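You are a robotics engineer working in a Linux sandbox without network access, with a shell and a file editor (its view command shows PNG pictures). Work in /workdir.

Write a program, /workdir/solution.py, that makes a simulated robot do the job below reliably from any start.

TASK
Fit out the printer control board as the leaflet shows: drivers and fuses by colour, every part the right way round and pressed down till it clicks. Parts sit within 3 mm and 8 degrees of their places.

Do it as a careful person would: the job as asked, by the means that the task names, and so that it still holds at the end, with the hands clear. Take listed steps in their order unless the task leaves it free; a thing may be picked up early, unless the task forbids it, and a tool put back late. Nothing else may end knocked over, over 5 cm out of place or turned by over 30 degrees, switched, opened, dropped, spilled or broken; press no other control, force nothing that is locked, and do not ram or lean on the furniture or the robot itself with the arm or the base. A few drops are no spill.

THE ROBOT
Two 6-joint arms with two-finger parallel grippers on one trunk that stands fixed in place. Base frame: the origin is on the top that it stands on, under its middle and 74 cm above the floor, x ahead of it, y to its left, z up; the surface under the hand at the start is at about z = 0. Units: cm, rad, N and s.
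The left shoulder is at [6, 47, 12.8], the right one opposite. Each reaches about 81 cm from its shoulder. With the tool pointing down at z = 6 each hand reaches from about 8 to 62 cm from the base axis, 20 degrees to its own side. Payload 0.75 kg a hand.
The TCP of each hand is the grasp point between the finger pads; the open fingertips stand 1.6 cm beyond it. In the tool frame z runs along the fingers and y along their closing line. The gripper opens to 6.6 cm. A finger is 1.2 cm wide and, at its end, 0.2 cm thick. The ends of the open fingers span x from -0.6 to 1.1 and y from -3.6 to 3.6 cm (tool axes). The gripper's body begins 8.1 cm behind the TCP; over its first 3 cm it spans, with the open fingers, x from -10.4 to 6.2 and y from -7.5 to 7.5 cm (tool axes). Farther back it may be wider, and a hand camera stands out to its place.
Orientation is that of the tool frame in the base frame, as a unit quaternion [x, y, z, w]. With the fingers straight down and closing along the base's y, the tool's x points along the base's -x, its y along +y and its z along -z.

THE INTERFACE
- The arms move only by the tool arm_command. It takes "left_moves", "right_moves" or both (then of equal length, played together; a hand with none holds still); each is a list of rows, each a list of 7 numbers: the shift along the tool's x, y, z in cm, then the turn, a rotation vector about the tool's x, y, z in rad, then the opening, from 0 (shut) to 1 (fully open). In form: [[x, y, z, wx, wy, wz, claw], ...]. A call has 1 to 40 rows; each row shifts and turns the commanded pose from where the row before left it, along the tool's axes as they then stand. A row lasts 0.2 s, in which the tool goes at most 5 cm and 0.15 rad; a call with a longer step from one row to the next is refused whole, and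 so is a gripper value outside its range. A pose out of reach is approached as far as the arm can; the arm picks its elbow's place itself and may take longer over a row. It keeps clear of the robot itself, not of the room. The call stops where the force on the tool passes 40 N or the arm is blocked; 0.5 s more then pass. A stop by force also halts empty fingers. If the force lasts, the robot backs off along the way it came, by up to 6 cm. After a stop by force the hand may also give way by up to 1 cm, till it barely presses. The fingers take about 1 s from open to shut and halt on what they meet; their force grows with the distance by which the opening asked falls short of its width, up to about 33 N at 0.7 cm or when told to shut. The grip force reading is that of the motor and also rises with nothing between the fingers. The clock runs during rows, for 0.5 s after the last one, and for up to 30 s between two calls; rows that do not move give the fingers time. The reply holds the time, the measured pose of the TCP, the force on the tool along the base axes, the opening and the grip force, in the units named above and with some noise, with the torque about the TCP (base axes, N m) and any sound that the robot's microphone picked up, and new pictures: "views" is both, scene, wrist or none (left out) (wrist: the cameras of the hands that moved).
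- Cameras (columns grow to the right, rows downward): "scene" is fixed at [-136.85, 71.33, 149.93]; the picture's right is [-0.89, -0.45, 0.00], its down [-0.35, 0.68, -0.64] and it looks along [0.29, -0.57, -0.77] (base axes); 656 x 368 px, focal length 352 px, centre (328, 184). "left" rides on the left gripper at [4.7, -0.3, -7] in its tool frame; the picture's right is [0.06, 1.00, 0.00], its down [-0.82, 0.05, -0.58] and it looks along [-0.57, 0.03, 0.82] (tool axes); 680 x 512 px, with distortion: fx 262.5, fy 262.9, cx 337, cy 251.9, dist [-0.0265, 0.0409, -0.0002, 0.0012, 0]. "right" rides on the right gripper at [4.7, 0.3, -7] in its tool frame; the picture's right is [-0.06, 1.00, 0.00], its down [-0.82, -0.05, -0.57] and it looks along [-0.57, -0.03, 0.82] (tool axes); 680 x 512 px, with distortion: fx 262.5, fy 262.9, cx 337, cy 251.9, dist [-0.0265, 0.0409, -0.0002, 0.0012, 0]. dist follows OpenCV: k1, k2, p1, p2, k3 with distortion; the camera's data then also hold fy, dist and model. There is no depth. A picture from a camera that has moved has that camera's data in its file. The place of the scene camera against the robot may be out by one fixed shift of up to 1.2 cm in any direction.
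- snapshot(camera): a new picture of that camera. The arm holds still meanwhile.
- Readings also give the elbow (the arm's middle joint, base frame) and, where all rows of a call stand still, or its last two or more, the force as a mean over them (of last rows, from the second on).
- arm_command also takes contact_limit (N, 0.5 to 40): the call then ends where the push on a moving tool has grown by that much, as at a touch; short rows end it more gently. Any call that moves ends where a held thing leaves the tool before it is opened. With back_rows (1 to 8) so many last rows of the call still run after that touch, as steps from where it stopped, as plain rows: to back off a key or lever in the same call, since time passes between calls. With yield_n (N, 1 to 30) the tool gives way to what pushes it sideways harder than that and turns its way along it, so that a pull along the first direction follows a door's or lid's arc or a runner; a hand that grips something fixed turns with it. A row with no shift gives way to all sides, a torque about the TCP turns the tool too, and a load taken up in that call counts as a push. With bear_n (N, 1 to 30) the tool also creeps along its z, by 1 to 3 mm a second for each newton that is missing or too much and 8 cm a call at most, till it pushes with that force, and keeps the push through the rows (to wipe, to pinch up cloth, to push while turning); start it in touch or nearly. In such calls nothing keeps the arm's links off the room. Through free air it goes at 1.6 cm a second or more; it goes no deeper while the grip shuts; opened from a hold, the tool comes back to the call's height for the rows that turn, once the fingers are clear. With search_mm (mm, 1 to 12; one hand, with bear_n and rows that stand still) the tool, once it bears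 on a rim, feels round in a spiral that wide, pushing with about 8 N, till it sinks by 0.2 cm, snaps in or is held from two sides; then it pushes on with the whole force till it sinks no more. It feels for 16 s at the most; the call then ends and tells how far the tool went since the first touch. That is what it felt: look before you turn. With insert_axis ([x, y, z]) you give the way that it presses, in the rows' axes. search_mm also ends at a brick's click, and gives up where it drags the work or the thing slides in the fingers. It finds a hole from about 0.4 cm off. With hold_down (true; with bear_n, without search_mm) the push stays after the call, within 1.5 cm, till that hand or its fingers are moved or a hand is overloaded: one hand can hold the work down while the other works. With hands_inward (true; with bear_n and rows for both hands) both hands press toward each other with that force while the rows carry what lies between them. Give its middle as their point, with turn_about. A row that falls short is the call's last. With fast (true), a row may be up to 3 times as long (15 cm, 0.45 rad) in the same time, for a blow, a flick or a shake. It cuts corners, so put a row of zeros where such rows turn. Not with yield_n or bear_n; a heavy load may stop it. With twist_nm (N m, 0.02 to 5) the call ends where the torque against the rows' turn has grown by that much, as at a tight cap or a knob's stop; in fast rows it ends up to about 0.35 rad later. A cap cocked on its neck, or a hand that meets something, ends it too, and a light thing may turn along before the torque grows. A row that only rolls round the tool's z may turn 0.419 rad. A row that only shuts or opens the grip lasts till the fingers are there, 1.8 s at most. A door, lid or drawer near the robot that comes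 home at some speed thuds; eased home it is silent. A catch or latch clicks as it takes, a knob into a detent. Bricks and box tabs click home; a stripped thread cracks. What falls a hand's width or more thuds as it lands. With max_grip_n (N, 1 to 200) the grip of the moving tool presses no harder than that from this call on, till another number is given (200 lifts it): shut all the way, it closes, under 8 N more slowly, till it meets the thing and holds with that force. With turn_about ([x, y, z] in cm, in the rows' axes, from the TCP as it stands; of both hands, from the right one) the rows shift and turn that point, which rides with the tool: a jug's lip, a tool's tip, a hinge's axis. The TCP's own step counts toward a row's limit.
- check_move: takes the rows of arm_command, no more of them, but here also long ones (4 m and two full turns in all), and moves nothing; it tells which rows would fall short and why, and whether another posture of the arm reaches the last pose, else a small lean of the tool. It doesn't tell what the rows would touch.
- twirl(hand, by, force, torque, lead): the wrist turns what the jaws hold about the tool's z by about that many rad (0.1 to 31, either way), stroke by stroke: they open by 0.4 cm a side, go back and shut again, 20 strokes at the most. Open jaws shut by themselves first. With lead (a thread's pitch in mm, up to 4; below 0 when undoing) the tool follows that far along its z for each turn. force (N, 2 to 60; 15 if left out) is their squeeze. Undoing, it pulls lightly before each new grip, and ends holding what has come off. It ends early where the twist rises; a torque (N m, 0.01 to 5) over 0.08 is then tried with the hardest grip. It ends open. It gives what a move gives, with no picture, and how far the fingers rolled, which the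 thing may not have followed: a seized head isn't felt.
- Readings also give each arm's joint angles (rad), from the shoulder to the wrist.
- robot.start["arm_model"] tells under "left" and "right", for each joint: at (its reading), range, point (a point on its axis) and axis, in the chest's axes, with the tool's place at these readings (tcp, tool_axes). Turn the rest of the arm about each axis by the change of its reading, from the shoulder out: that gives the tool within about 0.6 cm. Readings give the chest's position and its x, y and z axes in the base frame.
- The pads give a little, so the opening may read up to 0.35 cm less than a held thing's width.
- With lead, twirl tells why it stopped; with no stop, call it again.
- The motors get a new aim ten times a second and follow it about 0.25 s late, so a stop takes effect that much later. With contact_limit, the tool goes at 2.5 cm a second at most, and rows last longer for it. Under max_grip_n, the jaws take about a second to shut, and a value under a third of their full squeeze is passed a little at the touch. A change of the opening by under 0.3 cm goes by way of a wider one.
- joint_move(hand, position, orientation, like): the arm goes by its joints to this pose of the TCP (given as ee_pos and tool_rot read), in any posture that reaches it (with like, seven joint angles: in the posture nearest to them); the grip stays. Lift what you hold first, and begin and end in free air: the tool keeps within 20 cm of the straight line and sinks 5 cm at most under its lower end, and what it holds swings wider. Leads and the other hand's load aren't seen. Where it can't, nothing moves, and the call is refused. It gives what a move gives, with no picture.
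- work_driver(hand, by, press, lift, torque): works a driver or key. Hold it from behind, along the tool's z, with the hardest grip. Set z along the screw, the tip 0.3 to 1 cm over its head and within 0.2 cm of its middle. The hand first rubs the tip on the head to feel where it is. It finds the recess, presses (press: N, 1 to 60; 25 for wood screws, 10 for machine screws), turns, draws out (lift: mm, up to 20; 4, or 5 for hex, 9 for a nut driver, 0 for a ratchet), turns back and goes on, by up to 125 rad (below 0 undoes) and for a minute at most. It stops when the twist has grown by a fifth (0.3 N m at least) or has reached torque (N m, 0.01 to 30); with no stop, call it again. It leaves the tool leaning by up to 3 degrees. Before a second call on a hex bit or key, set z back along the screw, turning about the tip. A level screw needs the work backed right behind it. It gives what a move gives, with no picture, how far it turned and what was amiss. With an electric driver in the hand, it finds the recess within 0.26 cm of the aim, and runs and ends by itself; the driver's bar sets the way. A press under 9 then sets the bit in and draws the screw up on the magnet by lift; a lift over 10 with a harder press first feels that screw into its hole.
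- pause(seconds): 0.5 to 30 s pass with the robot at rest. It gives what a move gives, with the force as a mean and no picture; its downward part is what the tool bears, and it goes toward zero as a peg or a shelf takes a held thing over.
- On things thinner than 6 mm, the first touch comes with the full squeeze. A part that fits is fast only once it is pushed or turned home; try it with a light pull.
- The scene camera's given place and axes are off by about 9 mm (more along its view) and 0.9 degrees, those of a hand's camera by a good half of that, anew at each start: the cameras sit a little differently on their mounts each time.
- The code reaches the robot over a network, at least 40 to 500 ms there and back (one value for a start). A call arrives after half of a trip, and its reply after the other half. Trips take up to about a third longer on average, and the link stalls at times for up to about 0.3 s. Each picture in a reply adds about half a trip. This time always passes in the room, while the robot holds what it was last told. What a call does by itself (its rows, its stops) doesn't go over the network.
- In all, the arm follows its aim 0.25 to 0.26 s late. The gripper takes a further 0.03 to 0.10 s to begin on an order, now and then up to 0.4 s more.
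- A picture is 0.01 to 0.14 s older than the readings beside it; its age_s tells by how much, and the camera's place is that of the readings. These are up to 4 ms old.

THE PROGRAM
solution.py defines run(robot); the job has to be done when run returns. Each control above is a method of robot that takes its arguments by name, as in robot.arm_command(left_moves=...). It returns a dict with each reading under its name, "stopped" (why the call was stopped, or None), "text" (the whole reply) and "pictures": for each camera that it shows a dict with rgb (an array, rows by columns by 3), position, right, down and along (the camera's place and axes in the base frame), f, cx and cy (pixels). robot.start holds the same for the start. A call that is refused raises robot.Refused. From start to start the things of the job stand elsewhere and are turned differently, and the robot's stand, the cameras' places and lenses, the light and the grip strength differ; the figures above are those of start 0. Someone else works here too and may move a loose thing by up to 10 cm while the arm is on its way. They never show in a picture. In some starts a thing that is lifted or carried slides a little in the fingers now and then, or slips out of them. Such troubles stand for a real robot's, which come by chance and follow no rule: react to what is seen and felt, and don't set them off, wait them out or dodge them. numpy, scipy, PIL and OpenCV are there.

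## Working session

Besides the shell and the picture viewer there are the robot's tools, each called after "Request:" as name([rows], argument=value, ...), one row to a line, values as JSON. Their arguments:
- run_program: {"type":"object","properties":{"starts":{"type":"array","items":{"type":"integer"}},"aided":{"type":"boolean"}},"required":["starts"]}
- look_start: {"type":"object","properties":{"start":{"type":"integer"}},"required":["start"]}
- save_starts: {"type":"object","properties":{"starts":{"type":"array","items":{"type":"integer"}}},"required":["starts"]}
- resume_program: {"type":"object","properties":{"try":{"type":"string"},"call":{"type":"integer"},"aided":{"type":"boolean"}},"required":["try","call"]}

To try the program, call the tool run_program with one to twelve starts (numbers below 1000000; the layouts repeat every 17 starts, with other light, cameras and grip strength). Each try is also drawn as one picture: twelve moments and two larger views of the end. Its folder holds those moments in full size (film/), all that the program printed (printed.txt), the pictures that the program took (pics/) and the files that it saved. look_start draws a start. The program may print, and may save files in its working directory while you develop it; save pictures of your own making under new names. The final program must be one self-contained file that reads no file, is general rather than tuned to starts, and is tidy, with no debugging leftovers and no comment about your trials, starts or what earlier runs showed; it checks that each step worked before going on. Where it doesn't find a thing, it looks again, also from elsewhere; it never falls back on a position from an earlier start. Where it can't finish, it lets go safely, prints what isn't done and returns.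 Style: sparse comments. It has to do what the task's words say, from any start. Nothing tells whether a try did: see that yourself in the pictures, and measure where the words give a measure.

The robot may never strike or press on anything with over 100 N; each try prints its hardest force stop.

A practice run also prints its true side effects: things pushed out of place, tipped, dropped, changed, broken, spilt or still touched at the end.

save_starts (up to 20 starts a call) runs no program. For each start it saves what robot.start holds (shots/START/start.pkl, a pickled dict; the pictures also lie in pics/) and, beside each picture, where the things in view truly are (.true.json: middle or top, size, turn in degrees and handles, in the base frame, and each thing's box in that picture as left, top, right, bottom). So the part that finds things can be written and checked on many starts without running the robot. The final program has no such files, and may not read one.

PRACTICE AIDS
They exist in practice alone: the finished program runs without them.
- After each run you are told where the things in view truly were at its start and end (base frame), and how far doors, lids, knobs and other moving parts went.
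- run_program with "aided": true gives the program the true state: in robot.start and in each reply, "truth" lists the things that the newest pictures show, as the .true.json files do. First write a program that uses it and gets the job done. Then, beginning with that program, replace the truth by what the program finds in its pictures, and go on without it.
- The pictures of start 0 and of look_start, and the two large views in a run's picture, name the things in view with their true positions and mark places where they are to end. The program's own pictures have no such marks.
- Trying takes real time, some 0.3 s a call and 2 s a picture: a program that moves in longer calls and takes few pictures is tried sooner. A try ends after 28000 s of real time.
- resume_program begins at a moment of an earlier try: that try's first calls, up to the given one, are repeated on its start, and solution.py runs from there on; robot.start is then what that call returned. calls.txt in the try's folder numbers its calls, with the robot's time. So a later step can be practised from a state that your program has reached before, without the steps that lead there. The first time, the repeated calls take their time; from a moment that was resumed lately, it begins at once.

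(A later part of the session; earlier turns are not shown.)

Request:
run_program(starts=[35,36,37,38,39,40,41,42,43], aided=true)

```text
start 35: the program ran to its end; ended at 2107 s after 926 calls; force stops 0; side effects: none; picture: runs/026_start35/film.png
truly, at the start (base frame, cm): purple motor driver middle [30.5, 22.0, 1.2], turned -93.0 degrees; red motor driver middle [39.2, 16.2, 0.8], turned 68.0 degrees; yellow motor driver middle [38.0, 24.1, 1.2], turned 48.0 degrees; pink motor driver middle [21.4, 7.1, 1.3], turned 77.0 degrees; red fuse middle [22.4, -36.9, 0.3], turned -45.0 degrees; wide terminal plug middle [41.8, -19.2, 1.2], turned -138.0 degrees; narrow terminal plug middle [32.9, -31.0, 0.7], turned -144.0 degrees; relay middle [33.3, -10.2, 0.8], turned 42.0 degrees; radio module middle [29.5, -34.3, 0.8], turned -141.0 degrees; memory card middle [25.3, 22.5, 2.2], turned -93.0 degrees; memory stick middle [25.0, 17.1, 2.9], turned -93.0 degrees; heat sink middle [39.1, 4.2, 0.8], turned -123.0 degrees; fuse holder middle [26.8, -22.9, 0.7], turned -83.0 degrees; driver holder middle [30.8, 19.6, 0.9], turned -93.0 degrees; leaflet middle [55.6, 3.4, 13.3], turned -92.0 degrees; retaining cap middle [33.2, 30.5, 0.8], turned -90.0 degrees
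truly, at the end (base frame, cm): purple motor driver middle [34.2, 0.1, 0.6], turned -90.0 degrees; red motor driver middle [27.1, 0.7, 2.0], turned -90.0 degrees; yellow motor driver middle [27.1, -2.6, 2.0], turned -90.0 degrees; pink motor driver middle [27.1, -5.9, 2.0], turned -90.0 degrees; red fuse middle [19.9, -6.6, 2.4], turned -90.0 degrees; blue fuse middle [19.9, -9.1, 2.4], turned -90.0 degrees; relay middle [20.1, -11.8, 3.0], turned -90.0 degrees; radio module middle [27.3, -10.7, 2.2], turned -90.0 degrees; memory card middle [23.7, -10.4, 3.0], turned -90.0 degrees; heat sink middle [34.2, 0.1, 1.6], turned 90.0 degrees; heat sink middle [27.1, 0.7, 3.1], turned -90.0 degrees; heat sink middle [27.1, -2.6, 3.1], turned 90.0 degrees; heat sink middle [27.1, -5.9, 3.1], turned 90.0 degrees; idler gear middle [26.4, 32.5, 0.8], turned -90.0 degrees; spur gear middle [33.7, 37.5, 0.6], turned -90.0 degrees; retaining cap middle [33.2, 30.5, 0.8], turned -90.0 degrees
23 board [23.2 -3.6 -89.8] 6
32 STOP stopped in row 4 (left hand): the held thing left the tool; the commanded pose is now the  [0.0 3.2 1.4]
33 TROUBLE pink driver it is stuck
241 TROUBLE heat sink of the purple driver it did not go in
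270 AGAIN red driver
279 STOP stopped in row 4 (left hand): the held thing left the tool; the commanded pose is now the  [0.8 -2.0 4.4]
280 TROUBLE red driver stopped in row 4 (left hand): the held thing left the tool; 
306 AGAIN heat sink of the purple driver
375 TROUBLE heat sink of the purple driver it did not go in
443 TROUBLE heat sink of the yellow driver it did not go in
510 TROUBLE heat sink of the yellow driver it did not go in
862 TROUBLE stick it did not go in
Not fitted: the heat sink of the purple driver (it did not go in)
Not fitted: the heat sink of the yellow driver (it did not go in)
calls 927 pics 234 real 2702 cpu 280

start 36: the program ran to its end; ended at 2962 s after 1176 calls; force stops 0; side effects: none; picture: runs/026_start36/film.png
truly, at the start (base frame, cm): red motor driver middle [38.0, 2.2, 0.6], turned 167.0 degrees; yellow motor driver middle [38.5, 17.6, 0.6], turned 25.0 degrees; pink motor driver middle [26.3, 13.6, 1.2], turned -90.0 degrees; brown fuse middle [25.2, -17.1, 0.9], turned -69.0 degrees; blue fuse middle [25.3, -0.7, 1.7], turned 62.0 degrees; wide terminal plug middle [39.3, -2.1, 1.2], turned -51.0 degrees; relay middle [36.3, -7.2, 1.5], turned 19.0 degrees; radio module middle [26.0, -35.9, 0.8], turned 77.0 degrees; heat sink middle [41.1, 11.2, 0.8], turned 42.0 degrees; heat sink middle [30.7, -32.3, 0.8], turned -65.0 degrees; heat sink middle [33.8, 3.7, 0.8], turned -112.0 degrees; fuse holder middle [29.2, -22.3, 0.7], turned -91.0 degrees; driver holder middle [26.7, 16.0, 0.9], turned -90.0 degrees; retaining cap middle [33.2, 30.5, 0.8], turned -90.0 degrees; leaflet middle [53.9, -13.8, 13.3], turned -88.0 degrees; idler gear middle [26.4, 32.5, 0.8], turned -90.0 degrees
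truly, at the end (base frame, cm): pink motor driver middle [27.1, -5.9, 2.0], turned -90.0 degrees; red fuse middle [19.9, -6.6, 2.5], turned 90.0 degrees; blue fuse middle [19.9, -9.1, 2.4], turned 90.0 degrees; relay middle [20.1, -11.9, 3.0], turned 90.0 degrees; radio module middle [27.3, -10.7, 2.2], turned -90.0 degrees; memory card middle [23.7, -10.4, 3.0], turned -90.0 degrees; heat sink middle [27.1, 0.7, 3.1], turned 90.0 degrees; heat sink middle [27.1, -2.6, 3.1], turned -90.0 degrees; heat sink middle [27.1, 4.0, 3.2], turned 91.0 degrees; heat sink middle [27.1, -5.9, 3.1], turned -90.0 degrees; idler gear middle [26.4, 32.5, 0.8], turned -90.0 degrees; spur gear middle [33.7, 37.5, 0.6], turned -90.0 degrees; retaining cap middle [33.2, 30.5, 0.8], turned -90.0 degrees; large gear middle [19.2, 38.0, 0.8], turned -90.0 degrees; fuse holder middle [29.3, -21.9, 0.7], turned -91.0 degrees; spacer middle [38.4, 46.3, 1.2], turned -90.0 degrees
23 board [24.4 -3.3 -89.5] 5
53 STOP stopped in row 7 (right hand): the held thing left the tool; the commanded pose is now the [-0.4 0.9 0.6]
54 TROUBLE blue fuse it is stuck
174 TROUBLE pink driver the grip was wrong
186 TROUBLE pink driver the grip was wrong
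360 AGAIN heat sink of the red driver
389 AGAIN pink driver
402 STOP stopped in row 1 (right hand): the held thing left the tool; the commanded pose is now the [5.0 8.4 0.8]
403 TROUBLE pink driver stopped in row 1 (right hand): the held thing left the tool;
428 AGAIN heat sink of the yellow driver
560 TROUBLE heat sink of the pink driver it did not go in
649 TROUBLE heat sink of the pink driver it did not go in
769 TROUBLE red fuse out of reach
790 STOP stopped in row 10 (left hand): the held thing left the tool; the commanded pose is now the [1.3 -2.5 1.8]
791 TROUBLE red fuse stopped in row 10 (left hand): the held thing left the tool;
831 TROUBLE red fuse not found
878 AGAIN heat sink of the red driver
900 AGAIN yellow driver
937 TROUBLE yellow driver not found
963 TROUBLE yellow driver not found
989 TROUBLE yellow driver not found
Not fitted: the yellow driver (not found)
Not fitted: the heat sink of the pink driver (it did not go in)
calls 1177 pics 372 real 3697 cpu 446

start 37: the program ran to its end; ended at 1445 s after 521 calls; force stops 0; side effects: none; picture: runs/026_start37/film.png
truly, at the start (base frame, cm): purple motor driver middle [25.8, 19.8, 0.6], turned -11.0 degrees; red motor driver middle [28.9, 10.5, 1.2], turned -109.0 degrees; yellow motor driver middle [33.3, 16.6, 1.0], turned 29.0 degrees; pink motor driver middle [24.8, 4.9, 0.6], turned 103.0 degrees; wide terminal plug middle [31.5, -5.2, 1.4], turned 164.0 degrees; relay middle [35.3, -37.4, 1.5], turned 151.0 degrees; radio module middle [43.2, -20.2, 0.8], turned -126.0 degrees; heat sink middle [42.1, 14.6, 0.8], turned -5.0 degrees; heat sink middle [36.2, -8.9, 0.8], turned -165.0 degrees; heat sink middle [35.2, -0.3, 0.8], turned -120.0 degrees; heat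 sink middle [44.5, -30.9, 0.8], turned -77.0 degrees; fuse holder middle [26.7, -28.3, 0.7], turned -90.0 degrees; driver holder middle [26.7, 11.0, 0.9], turned -90.0 degrees; leaflet middle [57.7, -12.2, 13.3], turned -90.0 degrees; retaining cap middle [33.2, 25.5, 0.8], turned -90.0 degrees; idler gear middle [26.4, 27.5, 0.8], turned -90.0 degrees
truly, at the end (base frame, cm): purple motor driver middle [27.1, -1.0, 2.0], turned -90.0 degrees; red motor driver middle [27.1, -4.3, 2.0], turned -90.0 degrees; yellow motor driver middle [27.1, -7.6, 2.0], turned -90.0 degrees; pink motor driver middle [27.1, -10.9, 2.0], turned -90.0 degrees; radio module middle [27.3, -15.7, 2.3], turned -89.0 degrees; memory card middle [23.7, -15.5, 3.2], turned -89.0 degrees; heat sink middle [27.1, -1.0, 3.1], turned -90.0 degrees; heat sink middle [27.1, -4.3, 3.1], turned 90.0 degrees; heat sink middle [27.1, -10.9, 3.1], turned 90.0 degrees; heat sink middle [27.1, -7.6, 3.1], turned -90.0 degrees; small gear middle [25.7, 34.5, 0.8], turned -90.0 degrees; large gear middle [19.2, 33.0, 0.8], turned -90.0 degrees; fuse holder middle [26.7, -28.3, 0.7], turned -90.0 degrees; idler gear middle [26.4, 27.5, 0.8], turned -90.0 degrees; spur gear middle [33.7, 32.5, 0.6], turned -90.0 degrees; drive yoke middle [19.7, 24.8, 1.2], turned -90.0 degrees
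23 board [24.2 -8.7 -90.3] 6
calls 522 pics 158 real 1995 cpu 264

start 38: the program ran to its end; ended at 1335 s after 593 calls; force stops 0; side effects: none; picture: runs/026_start38/film.png
truly, at the start (base frame, cm): purple motor driver middle [25.9, 24.8, 0.6], turned -92.0 degrees; red motor driver middle [41.1, 0.1, 0.6], turned 87.0 degrees; yellow motor driver middle [36.2, 25.2, 0.6], turned 41.0 degrees; pink motor driver middle [31.3, 13.6, 1.2], turned -90.0 degrees; wide terminal plug middle [41.5, -11.2, 1.2], turned 60.0 degrees; narrow terminal plug middle [36.1, -35.0, 1.2], turned 5.0 degrees; radio module middle [27.6, -17.1, 0.8], turned -87.0 degrees; memory card middle [26.1, 18.6, 2.2], turned -90.0 degrees; memory stick middle [26.1, 13.2, 2.9], turned -90.0 degrees; heat sink middle [43.1, 22.0, 0.8], turned -41.0 degrees; heat sink middle [44.3, 13.1, 0.8], turned 82.0 degrees; fuse holder middle [31.7, -23.3, 0.7], turned -90.0 degrees; driver holder middle [31.7, 16.0, 0.9], turned -90.0 degrees; leaflet middle [57.2, -14.2, 13.3], turned -99.0 degrees; drive yoke middle [24.7, 29.8, 1.2], turned -90.0 degrees; retaining cap middle [38.2, 30.5, 0.8], turned -90.0 degrees
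truly, at the end (base frame, cm): red motor driver middle [32.1, 0.7, 2.0], turned -90.0 degrees; yellow motor driver middle [32.1, -2.6, 2.0], turned -91.0 degrees; pink motor driver middle [32.1, -5.9, 2.0], turned -90.0 degrees; red fuse middle [24.9, -6.6, 2.4], turned 90.0 degrees; blue fuse middle [24.9, -9.1, 2.4], turned 89.0 degrees; relay middle [25.1, -11.9, 2.9], turned 89.0 degrees; radio module middle [32.3, -10.7, 2.2], turned -91.0 degrees; memory card middle [28.7, -10.5, 3.1], turned -90.0 degrees; memory stick middle [28.4, 4.1, 3.7], turned -90.0 degrees; heat sink middle [32.1, -2.6, 3.1], turned 90.0 degrees; heat sink middle [32.1, 0.7, 3.1], turned 90.0 degrees; heat sink middle [32.1, -5.9, 3.1], turned -90.0 degrees; heat sink middle [32.1, 4.0, 3.1], turned 90.0 degrees; large gear middle [24.2, 38.0, 0.8], turned -90.0 degrees; idler gear middle [31.4, 32.5, 0.8], turned -90.0 degrees; spur gear middle [38.7, 37.5, 0.6], turned -90.0 degrees
23 board [28.8 -3.7 -90.2] 6
282 TROUBLE heat sink of the purple driver it did not go in
Not fitted: the heat sink of the purple driver (it did not go in)
calls 594 pics 171 real 1876 cpu 182

start 39: the program ran to its end; ended at 1985 s after 756 calls; force stops 1, the hardest at 40 N; side effects: none; picture: runs/026_start39/film.png
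truly, at the start (base frame, cm): purple motor driver middle [26.0, 18.3, 1.2], turned -49.0 degrees; red motor driver middle [46.4, 1.1, 0.6], turned 74.0 degrees; yellow motor driver middle [43.7, 16.7, 0.6], turned -1.0 degrees; pink motor driver middle [30.3, 9.8, 0.6], turned 19.0 degrees; blue fuse middle [26.7, -9.6, 1.7], turned 115.0 degrees; wide terminal plug middle [45.9, -22.6, 1.2], turned -45.0 degrees; narrow terminal plug middle [26.7, -38.3, 1.2], turned -48.0 degrees; relay middle [22.7, -6.1, 2.1], turned 167.0 degrees; radio module middle [28.7, 0.6, 1.5], turned -30.0 degrees; heat sink middle [45.6, -7.4, 0.8], turned -71.0 degrees; heat sink middle [42.0, 2.2, 0.8], turned -11.0 degrees; heat sink middle [38.6, -6.4, 0.8], turned -19.0 degrees; retaining cap middle [38.2, 30.5, 0.8], turned -90.0 degrees; fuse holder middle [31.7, -23.3, 0.7], turned -90.0 degrees; driver holder middle [25.1, 17.8, 0.9], turned -86.0 degrees; idler gear middle [31.4, 32.5, 0.8], turned -90.0 degrees
truly, at the end (base frame, cm): yellow motor driver middle [32.1, -2.6, 2.0], turned -90.0 degrees; pink motor driver middle [32.1, -5.9, 2.0], turned -90.0 degrees; brown fuse middle [18.0, -4.9, 0.3], turned 65.0 degrees; red fuse middle [24.9, -6.6, 2.4], turned 90.0 degrees; blue fuse middle [24.9, -9.1, 2.4], turned -90.0 degrees; relay middle [25.1, -11.9, 3.0], turned -90.0 degrees; radio module middle [32.3, -10.7, 2.3], turned -90.0 degrees; memory card middle [28.7, -10.4, 3.0], turned -90.0 degrees; memory stick middle [28.4, 4.1, 3.8], turned -90.0 degrees; heat sink middle [32.1, -2.6, 3.1], turned -90.0 degrees; heat sink middle [32.1, 0.7, 3.1], turned 90.0 degrees; heat sink middle [32.1, 4.0, 3.1], turned 91.0 degrees; heat sink middle [32.1, -5.9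, 3.1], turned 90.0 degrees; idler gear middle [31.4, 32.5, 0.8], turned -90.0 degrees; spur gear middle [38.7, 37.5, 0.6], turned -90.0 degrees; retaining cap middle [38.2, 30.5, 0.8], turned -90.0 degrees
23 board [28.8 -3.2 -88.9] 6
42 STOP stopped in row 3 (left hand): the arm was blocked; the commanded pose is now the measured  [-1.0 2.2 -1.0]
43 TROUBLE radio it is stuck
64 STOP stopped in row 5 (left hand): the force on the tool passed its limit at 40 N (the readings [-0.8 0.7 0.3]
65 TROUBLE radio it is stuck
83 STOP stopped in row 5 (left hand): the arm was blocked; the commanded pose is now the measured  [-2.4 6.6 0.4]
84 TROUBLE radio it is stuck
390 TROUBLE heat sink of the purple driver it did not go in
563 TROUBLE brown fuse no grasp
566 TROUBLE brown fuse no grasp
569 TROUBLE brown fuse no grasp
572 TROUBLE brown fuse no grasp
575 TROUBLE brown fuse no grasp
578 TROUBLE brown fuse no grasp
581 TROUBLE brown fuse no grasp
584 TROUBLE brown fuse no grasp
Not fitted: the heat sink of the purple driver (it did not go in)
Not fitted: the brown fuse (no grasp)
calls 757 pics 202 real 2511 cpu 279

start 40: the program ran to its end; ended at 1928 s after 773 calls; force stops 0; side effects: none; picture: runs/026_start40/film.png
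truly, at the start (base frame, cm): purple motor driver middle [34.0, 7.2, 1.2], turned -132.0 degrees; red motor driver middle [39.9, -8.7, 0.6], turned -142.0 degrees; yellow motor driver middle [37.5, 11.8, 1.2], turned 91.0 degrees; pink motor driver middle [29.5, 2.9, 0.8], turned -122.0 degrees; brown fuse middle [21.5, -37.8, 0.3], turned -165.0 degrees; red fuse middle [37.0, -42.7, 0.3], turned -92.0 degrees; wide terminal plug middle [44.0, -23.8, 1.2], turned -1.0 degrees; narrow terminal plug middle [45.0, -6.9, 1.2], turned 59.0 degrees; relay middle [41.1, -15.4, 1.5], turned -53.0 degrees; radio module middle [31.1, -20.9, 0.8], turned -126.0 degrees; memory card middle [26.4, 14.7, 2.2], turned -92.0 degrees; memory stick middle [26.3, 9.3, 2.9], turned -92.0 degrees; heat sink middle [43.5, 8.9, 0.8], turned 14.0 degrees; driver holder middle [32.0, 11.9, 0.9], turned -92.0 degrees; retaining cap middle [38.2, 25.5, 0.8], turned -90.0 degrees; drive yoke middle [24.7, 24.8, 1.2], turned -90.0 degrees
truly, at the end (base frame, cm): purple motor driver middle [32.1, -1.0, 2.0], turned -90.0 degrees; red motor driver middle [32.1, -4.3, 2.0], turned -90.0 degrees; yellow motor driver middle [32.1, -7.6, 2.0], turned -90.0 degrees; pink motor driver middle [32.1, -10.9, 2.0], turned 90.0 degrees; brown fuse middle [24.9, -9.1, 2.5], turned 89.0 degrees; red fuse middle [24.9, -11.6, 2.4], turned 89.0 degrees; blue fuse middle [24.9, -14.1, 2.4], turned 91.0 degrees; relay middle [25.1, -16.9, 2.9], turned -90.0 degrees; radio module middle [32.3, -15.7, 2.2], turned -90.0 degrees; memory card middle [28.7, -15.6, 3.0], turned -90.0 degrees; memory stick middle [28.4, -0.9, 3.7], turned -90.0 degrees; heat sink middle [32.1, -1.0, 3.1], turned -90.0 degrees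; heat sink middle [32.1, -7.6, 3.1], turned -90.0 degrees; heat sink middle [32.1, -10.9, 3.1], turned 90.0 degrees; heat sink middle [32.1, -4.3, 3.1], turned 90.0 degrees; large gear middle [24.2, 33.0, 0.8], turned -90.0 degrees
23 board [28.8 -8.2 -89.7] 7
223 TROUBLE heat sink of the yellow driver it did not go in
Not fitted: the heat sink of the yellow driver (it did not go in)
calls 774 pics 212 real 2461 cpu 225

start 41: the program ran to its end; ended at 1692 s after 660 calls; force stops 0; side effects: none; picture: runs/026_start41/film.png
truly, at the start (base frame, cm): red motor driver middle [24.2, 13.8, 0.9], turned -127.0 degrees; yellow motor driver middle [36.9, 24.8, 0.6], turned 24.0 degrees; blue fuse middle [19.8, -7.7, 1.7], turned 138.0 degrees; wide terminal plug middle [5.8, -11.3, 1.2], turned 140.0 degrees; narrow terminal plug middle [38.6, -33.6, 1.2], turned 129.0 degrees; relay middle [30.1, -35.0, 1.5], turned 165.0 degrees; heat sink middle [38.8, 2.6, 0.8], turned -33.0 degrees; heat sink middle [41.1, -15.3, 0.8], turned 77.0 degrees; heat sink middle [40.6, -3.0, 0.8], turned -168.0 degrees; heat sink middle [41.1, -25.5, 0.8], turned 58.0 degrees; retaining cap middle [33.2, 30.5, 0.8], turned -90.0 degrees; driver holder middle [17.1, 18.9, 0.9], turned -110.0 degrees; idler gear middle [26.4, 32.5, 0.8], turned -90.0 degrees; drive yoke middle [19.7, 29.8, 1.2], turned -90.0 degrees; fuse holder middle [26.7, -23.3, 0.7], turned -90.0 degrees; spur gear middle [33.7, 37.5, 0.6], turned -90.0 degrees
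truly, at the end (base frame, cm): purple motor driver middle [27.1, 4.0, 2.0], turned -90.0 degrees; red motor driver middle [27.1, 0.7, 2.0], turned -90.0 degrees; yellow motor driver middle [27.1, -2.6, 2.0], turned -91.0 degrees; pink motor driver middle [27.1, -5.9, 2.0], turned -90.0 degrees; brown fuse middle [33.8, 7.1, 0.3], turned 14.0 degrees; red fuse middle [19.9, -6.6, 2.4], turned 89.0 degrees; blue fuse middle [19.9, -9.1, 2.4], turned -90.0 degrees; relay middle [20.1, -11.9, 2.9], turned -90.0 degrees; radio module middle [27.3, -10.7, 2.2], turned -90.0 degrees; memory card middle [23.7, -10.4, 3.0], turned -90.0 degrees; heat sink middle [27.1, 0.7, 3.1], turned -90.0 degrees; heat sink middle [27.1, -2.6, 3.1], turned -90.0 degrees; heat sink middle [27.1, 4.0, 3.1], turned 90.0 degrees; heat sink middle [27.1, -5.9, 3.1], turned -90.0 degrees; idler gear middle [26.4, 32.5, 0.8], turned -90.0 degrees; spur gear middle [33.7, 37.5, 0.6], turned -90.0 degrees
23 board [23.6 -3.7 -89.7] 7
274 TROUBLE radio it did not go in
302 TROUBLE radio it did not go in
375 TROUBLE brown fuse the grip was wrong
457 STOP stopped in row 5 (left hand): the held thing left the tool; the commanded pose is now the  [-6.8 11.2 -1.2]
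458 TROUBLE brown fuse stopped in row 5 (left hand): the held thing left the tool; 
Not fitted: the brown fuse (stopped in row 5 (left hand): the held thing left the tool; the commanded pose is now the measured one)
calls 661 pics 184 real 2253 cpu 327

start 42: the program ran to its end; ended at 1890 s after 738 calls; force stops 0; side effects: none; picture: runs/026_start42/film.png
truly, at the start (base frame, cm): purple motor driver middle [38.2, 25.2, 0.6], turned 172.0 degrees; red motor driver middle [42.2, 7.1, 0.6], turned 105.0 degrees; yellow motor driver middle [39.6, 13.4, 0.6], turned -68.0 degrees; pink motor driver middle [27.0, 8.8, 0.6], turned 109.0 degrees; brown fuse middle [27.2, -2.7, 1.7], turned -88.0 degrees; wide terminal plug middle [22.7, -17.3, 1.2], turned -178.0 degrees; narrow terminal plug middle [34.0, -6.3, 1.2], turned -47.0 degrees; relay middle [36.5, 3.3, 1.5], turned -52.0 degrees; radio module middle [36.9, -14.5, 0.8], turned -78.0 degrees; memory card middle [21.1, 18.6, 2.2], turned -90.0 degrees; memory stick middle [21.1, 13.2, 2.9], turned -90.0 degrees; heat sink middle [15.9, 10.8, 0.8], turned 29.0 degrees; heat sink middle [32.6, -2.6, 0.8], turned 158.0 degrees; heat sink middle [39.7, -23.6, 0.8], turned -33.0 degrees; leaflet middle [56.0, 3.6, 13.3], turned -86.0 degrees; fuse holder middle [26.7, -23.3, 0.7], turned -90.0 degrees
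truly, at the end (base frame, cm): red motor driver middle [27.1, 0.7, 2.0], turned 90.0 degrees; yellow motor driver middle [27.1, -2.6, 2.0], turned -90.0 degrees; pink motor driver middle [27.1, -5.9, 2.0], turned -89.0 degrees; brown fuse middle [19.9, -4.1, 2.4], turned -90.0 degrees; red fuse middle [19.9, -6.6, 2.4], turned 90.0 degrees; blue fuse middle [19.9, -9.1, 2.4], turned 91.0 degrees; relay middle [20.1, -11.9, 3.0], turned 90.0 degrees; radio module middle [27.3, -10.7, 2.2], turned -90.0 degrees; memory card middle [23.7, -10.4, 3.0], turned -90.0 degrees; heat sink middle [27.1, 0.7, 3.1], turned -89.0 degrees; heat sink middle [27.1, -5.9, 3.1], turned -89.0 degrees; heat sink middle [27.1, 4.0, 3.1], turned -90.0 degrees; heat sink middle [27.1, -2.6, 3.1], turned -90.0 degrees; spur gear middle [33.7, 37.5, 0.6], turned -90.0 degrees; retaining cap middle [33.2, 30.5, 0.8], turned -90.0 degrees; fuse holder middle [26.7, -23.4, 0.7], turned -90.0 degrees
23 board [24.5 -3.7 -89.9] 6
149 STOP stopped in row 30 (left hand): the held thing left the tool; the commanded pose is now the [8.8 -22.5 3.4]
150 TROUBLE pink driver stopped in row 30 (left hand): the held thing left the tool;
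164 TROUBLE pink driver the grip was wrong
335 TROUBLE heat sink of the red driver it did not go in
473 TROUBLE radio the fingers met something
655 TROUBLE relay it did not go in
Not fitted: the heat sink of the red driver (it did not go in)
calls 739 pics 195 real 2425 cpu 274

start 43: the program ran to its end; ended at 1221 s after 436 calls; force stops 0; side effects: none; picture: runs/026_start43/film.png
truly, at the start (base frame, cm): purple motor driver middle [28.1, 16.3, 1.2], turned 96.0 degrees; red motor driver middle [32.0, 11.0, 1.2], turned 136.0 degrees; yellow motor driver middle [28.9, 24.8, 0.6], turned -129.0 degrees; pink motor driver middle [22.2, 8.9, 0.6], turned 140.0 degrees; wide terminal plug middle [26.8, -39.7, 1.2], turned -132.0 degrees; relay middle [39.4, -34.8, 1.5], turned 14.0 degrees; radio module middle [33.6, -10.0, 0.8], turned -75.0 degrees; memory stick middle [21.1, 13.2, 2.9], turned -90.0 degrees; heat sink middle [39.8, -6.6, 0.8], turned 83.0 degrees; heat sink middle [36.1, 2.7, 0.8], turned -97.0 degrees; driver holder middle [26.7, 16.0, 0.9], turned -90.0 degrees; leaflet middle [53.5, 4.4, 13.3], turned -86.0 degrees; retaining cap middle [33.2, 30.5, 0.8], turned -90.0 degrees; fuse holder middle [26.7, -23.3, 0.7], turned -90.0 degrees; idler gear middle [26.4, 32.5, 0.8], turned -90.0 degrees; spur gear middle [33.7, 37.5, 0.6], turned -90.0 degrees
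truly, at the end (base frame, cm): purple motor driver middle [27.1, 4.0, 2.0], turned -90.0 degrees; red motor driver middle [27.1, 0.7, 2.0], turned -90.0 degrees; yellow motor driver middle [27.1, -2.6, 2.0], turned -90.0 degrees; pink motor driver middle [27.1, -5.9, 2.0], turned -90.0 degrees; red fuse middle [19.9, -6.6, 2.4], turned 91.0 degrees; blue fuse middle [19.9, -9.1, 2.5], turned 90.0 degrees; relay middle [20.1, -11.9, 3.0], turned 90.0 degrees; radio module middle [27.3, -10.7, 2.2], turned -90.0 degrees; memory card middle [23.7, -10.4, 3.0], turned -89.0 degrees; memory stick middle [23.4, 4.1, 3.7], turned -90.0 degrees; heat sink middle [27.1, 4.0, 3.1], turned 90.0 degrees; heat sink middle [27.1, -5.9, 3.1], turned 90.0 degrees; heat sink middle [27.1, 0.7, 3.1], turned -90.0 degrees; heat sink middle [27.1, -2.6, 3.1], turned -90.0 degrees; idler gear middle [26.4, 32.5, 0.8], turned -90.0 degrees; small gear middle [25.7, 39.5, 0.8], turned -90.0 degrees
23 board [23.7 -3.3 -89.2] 7
calls 437 pics 145 real 1736 cpu 187
```

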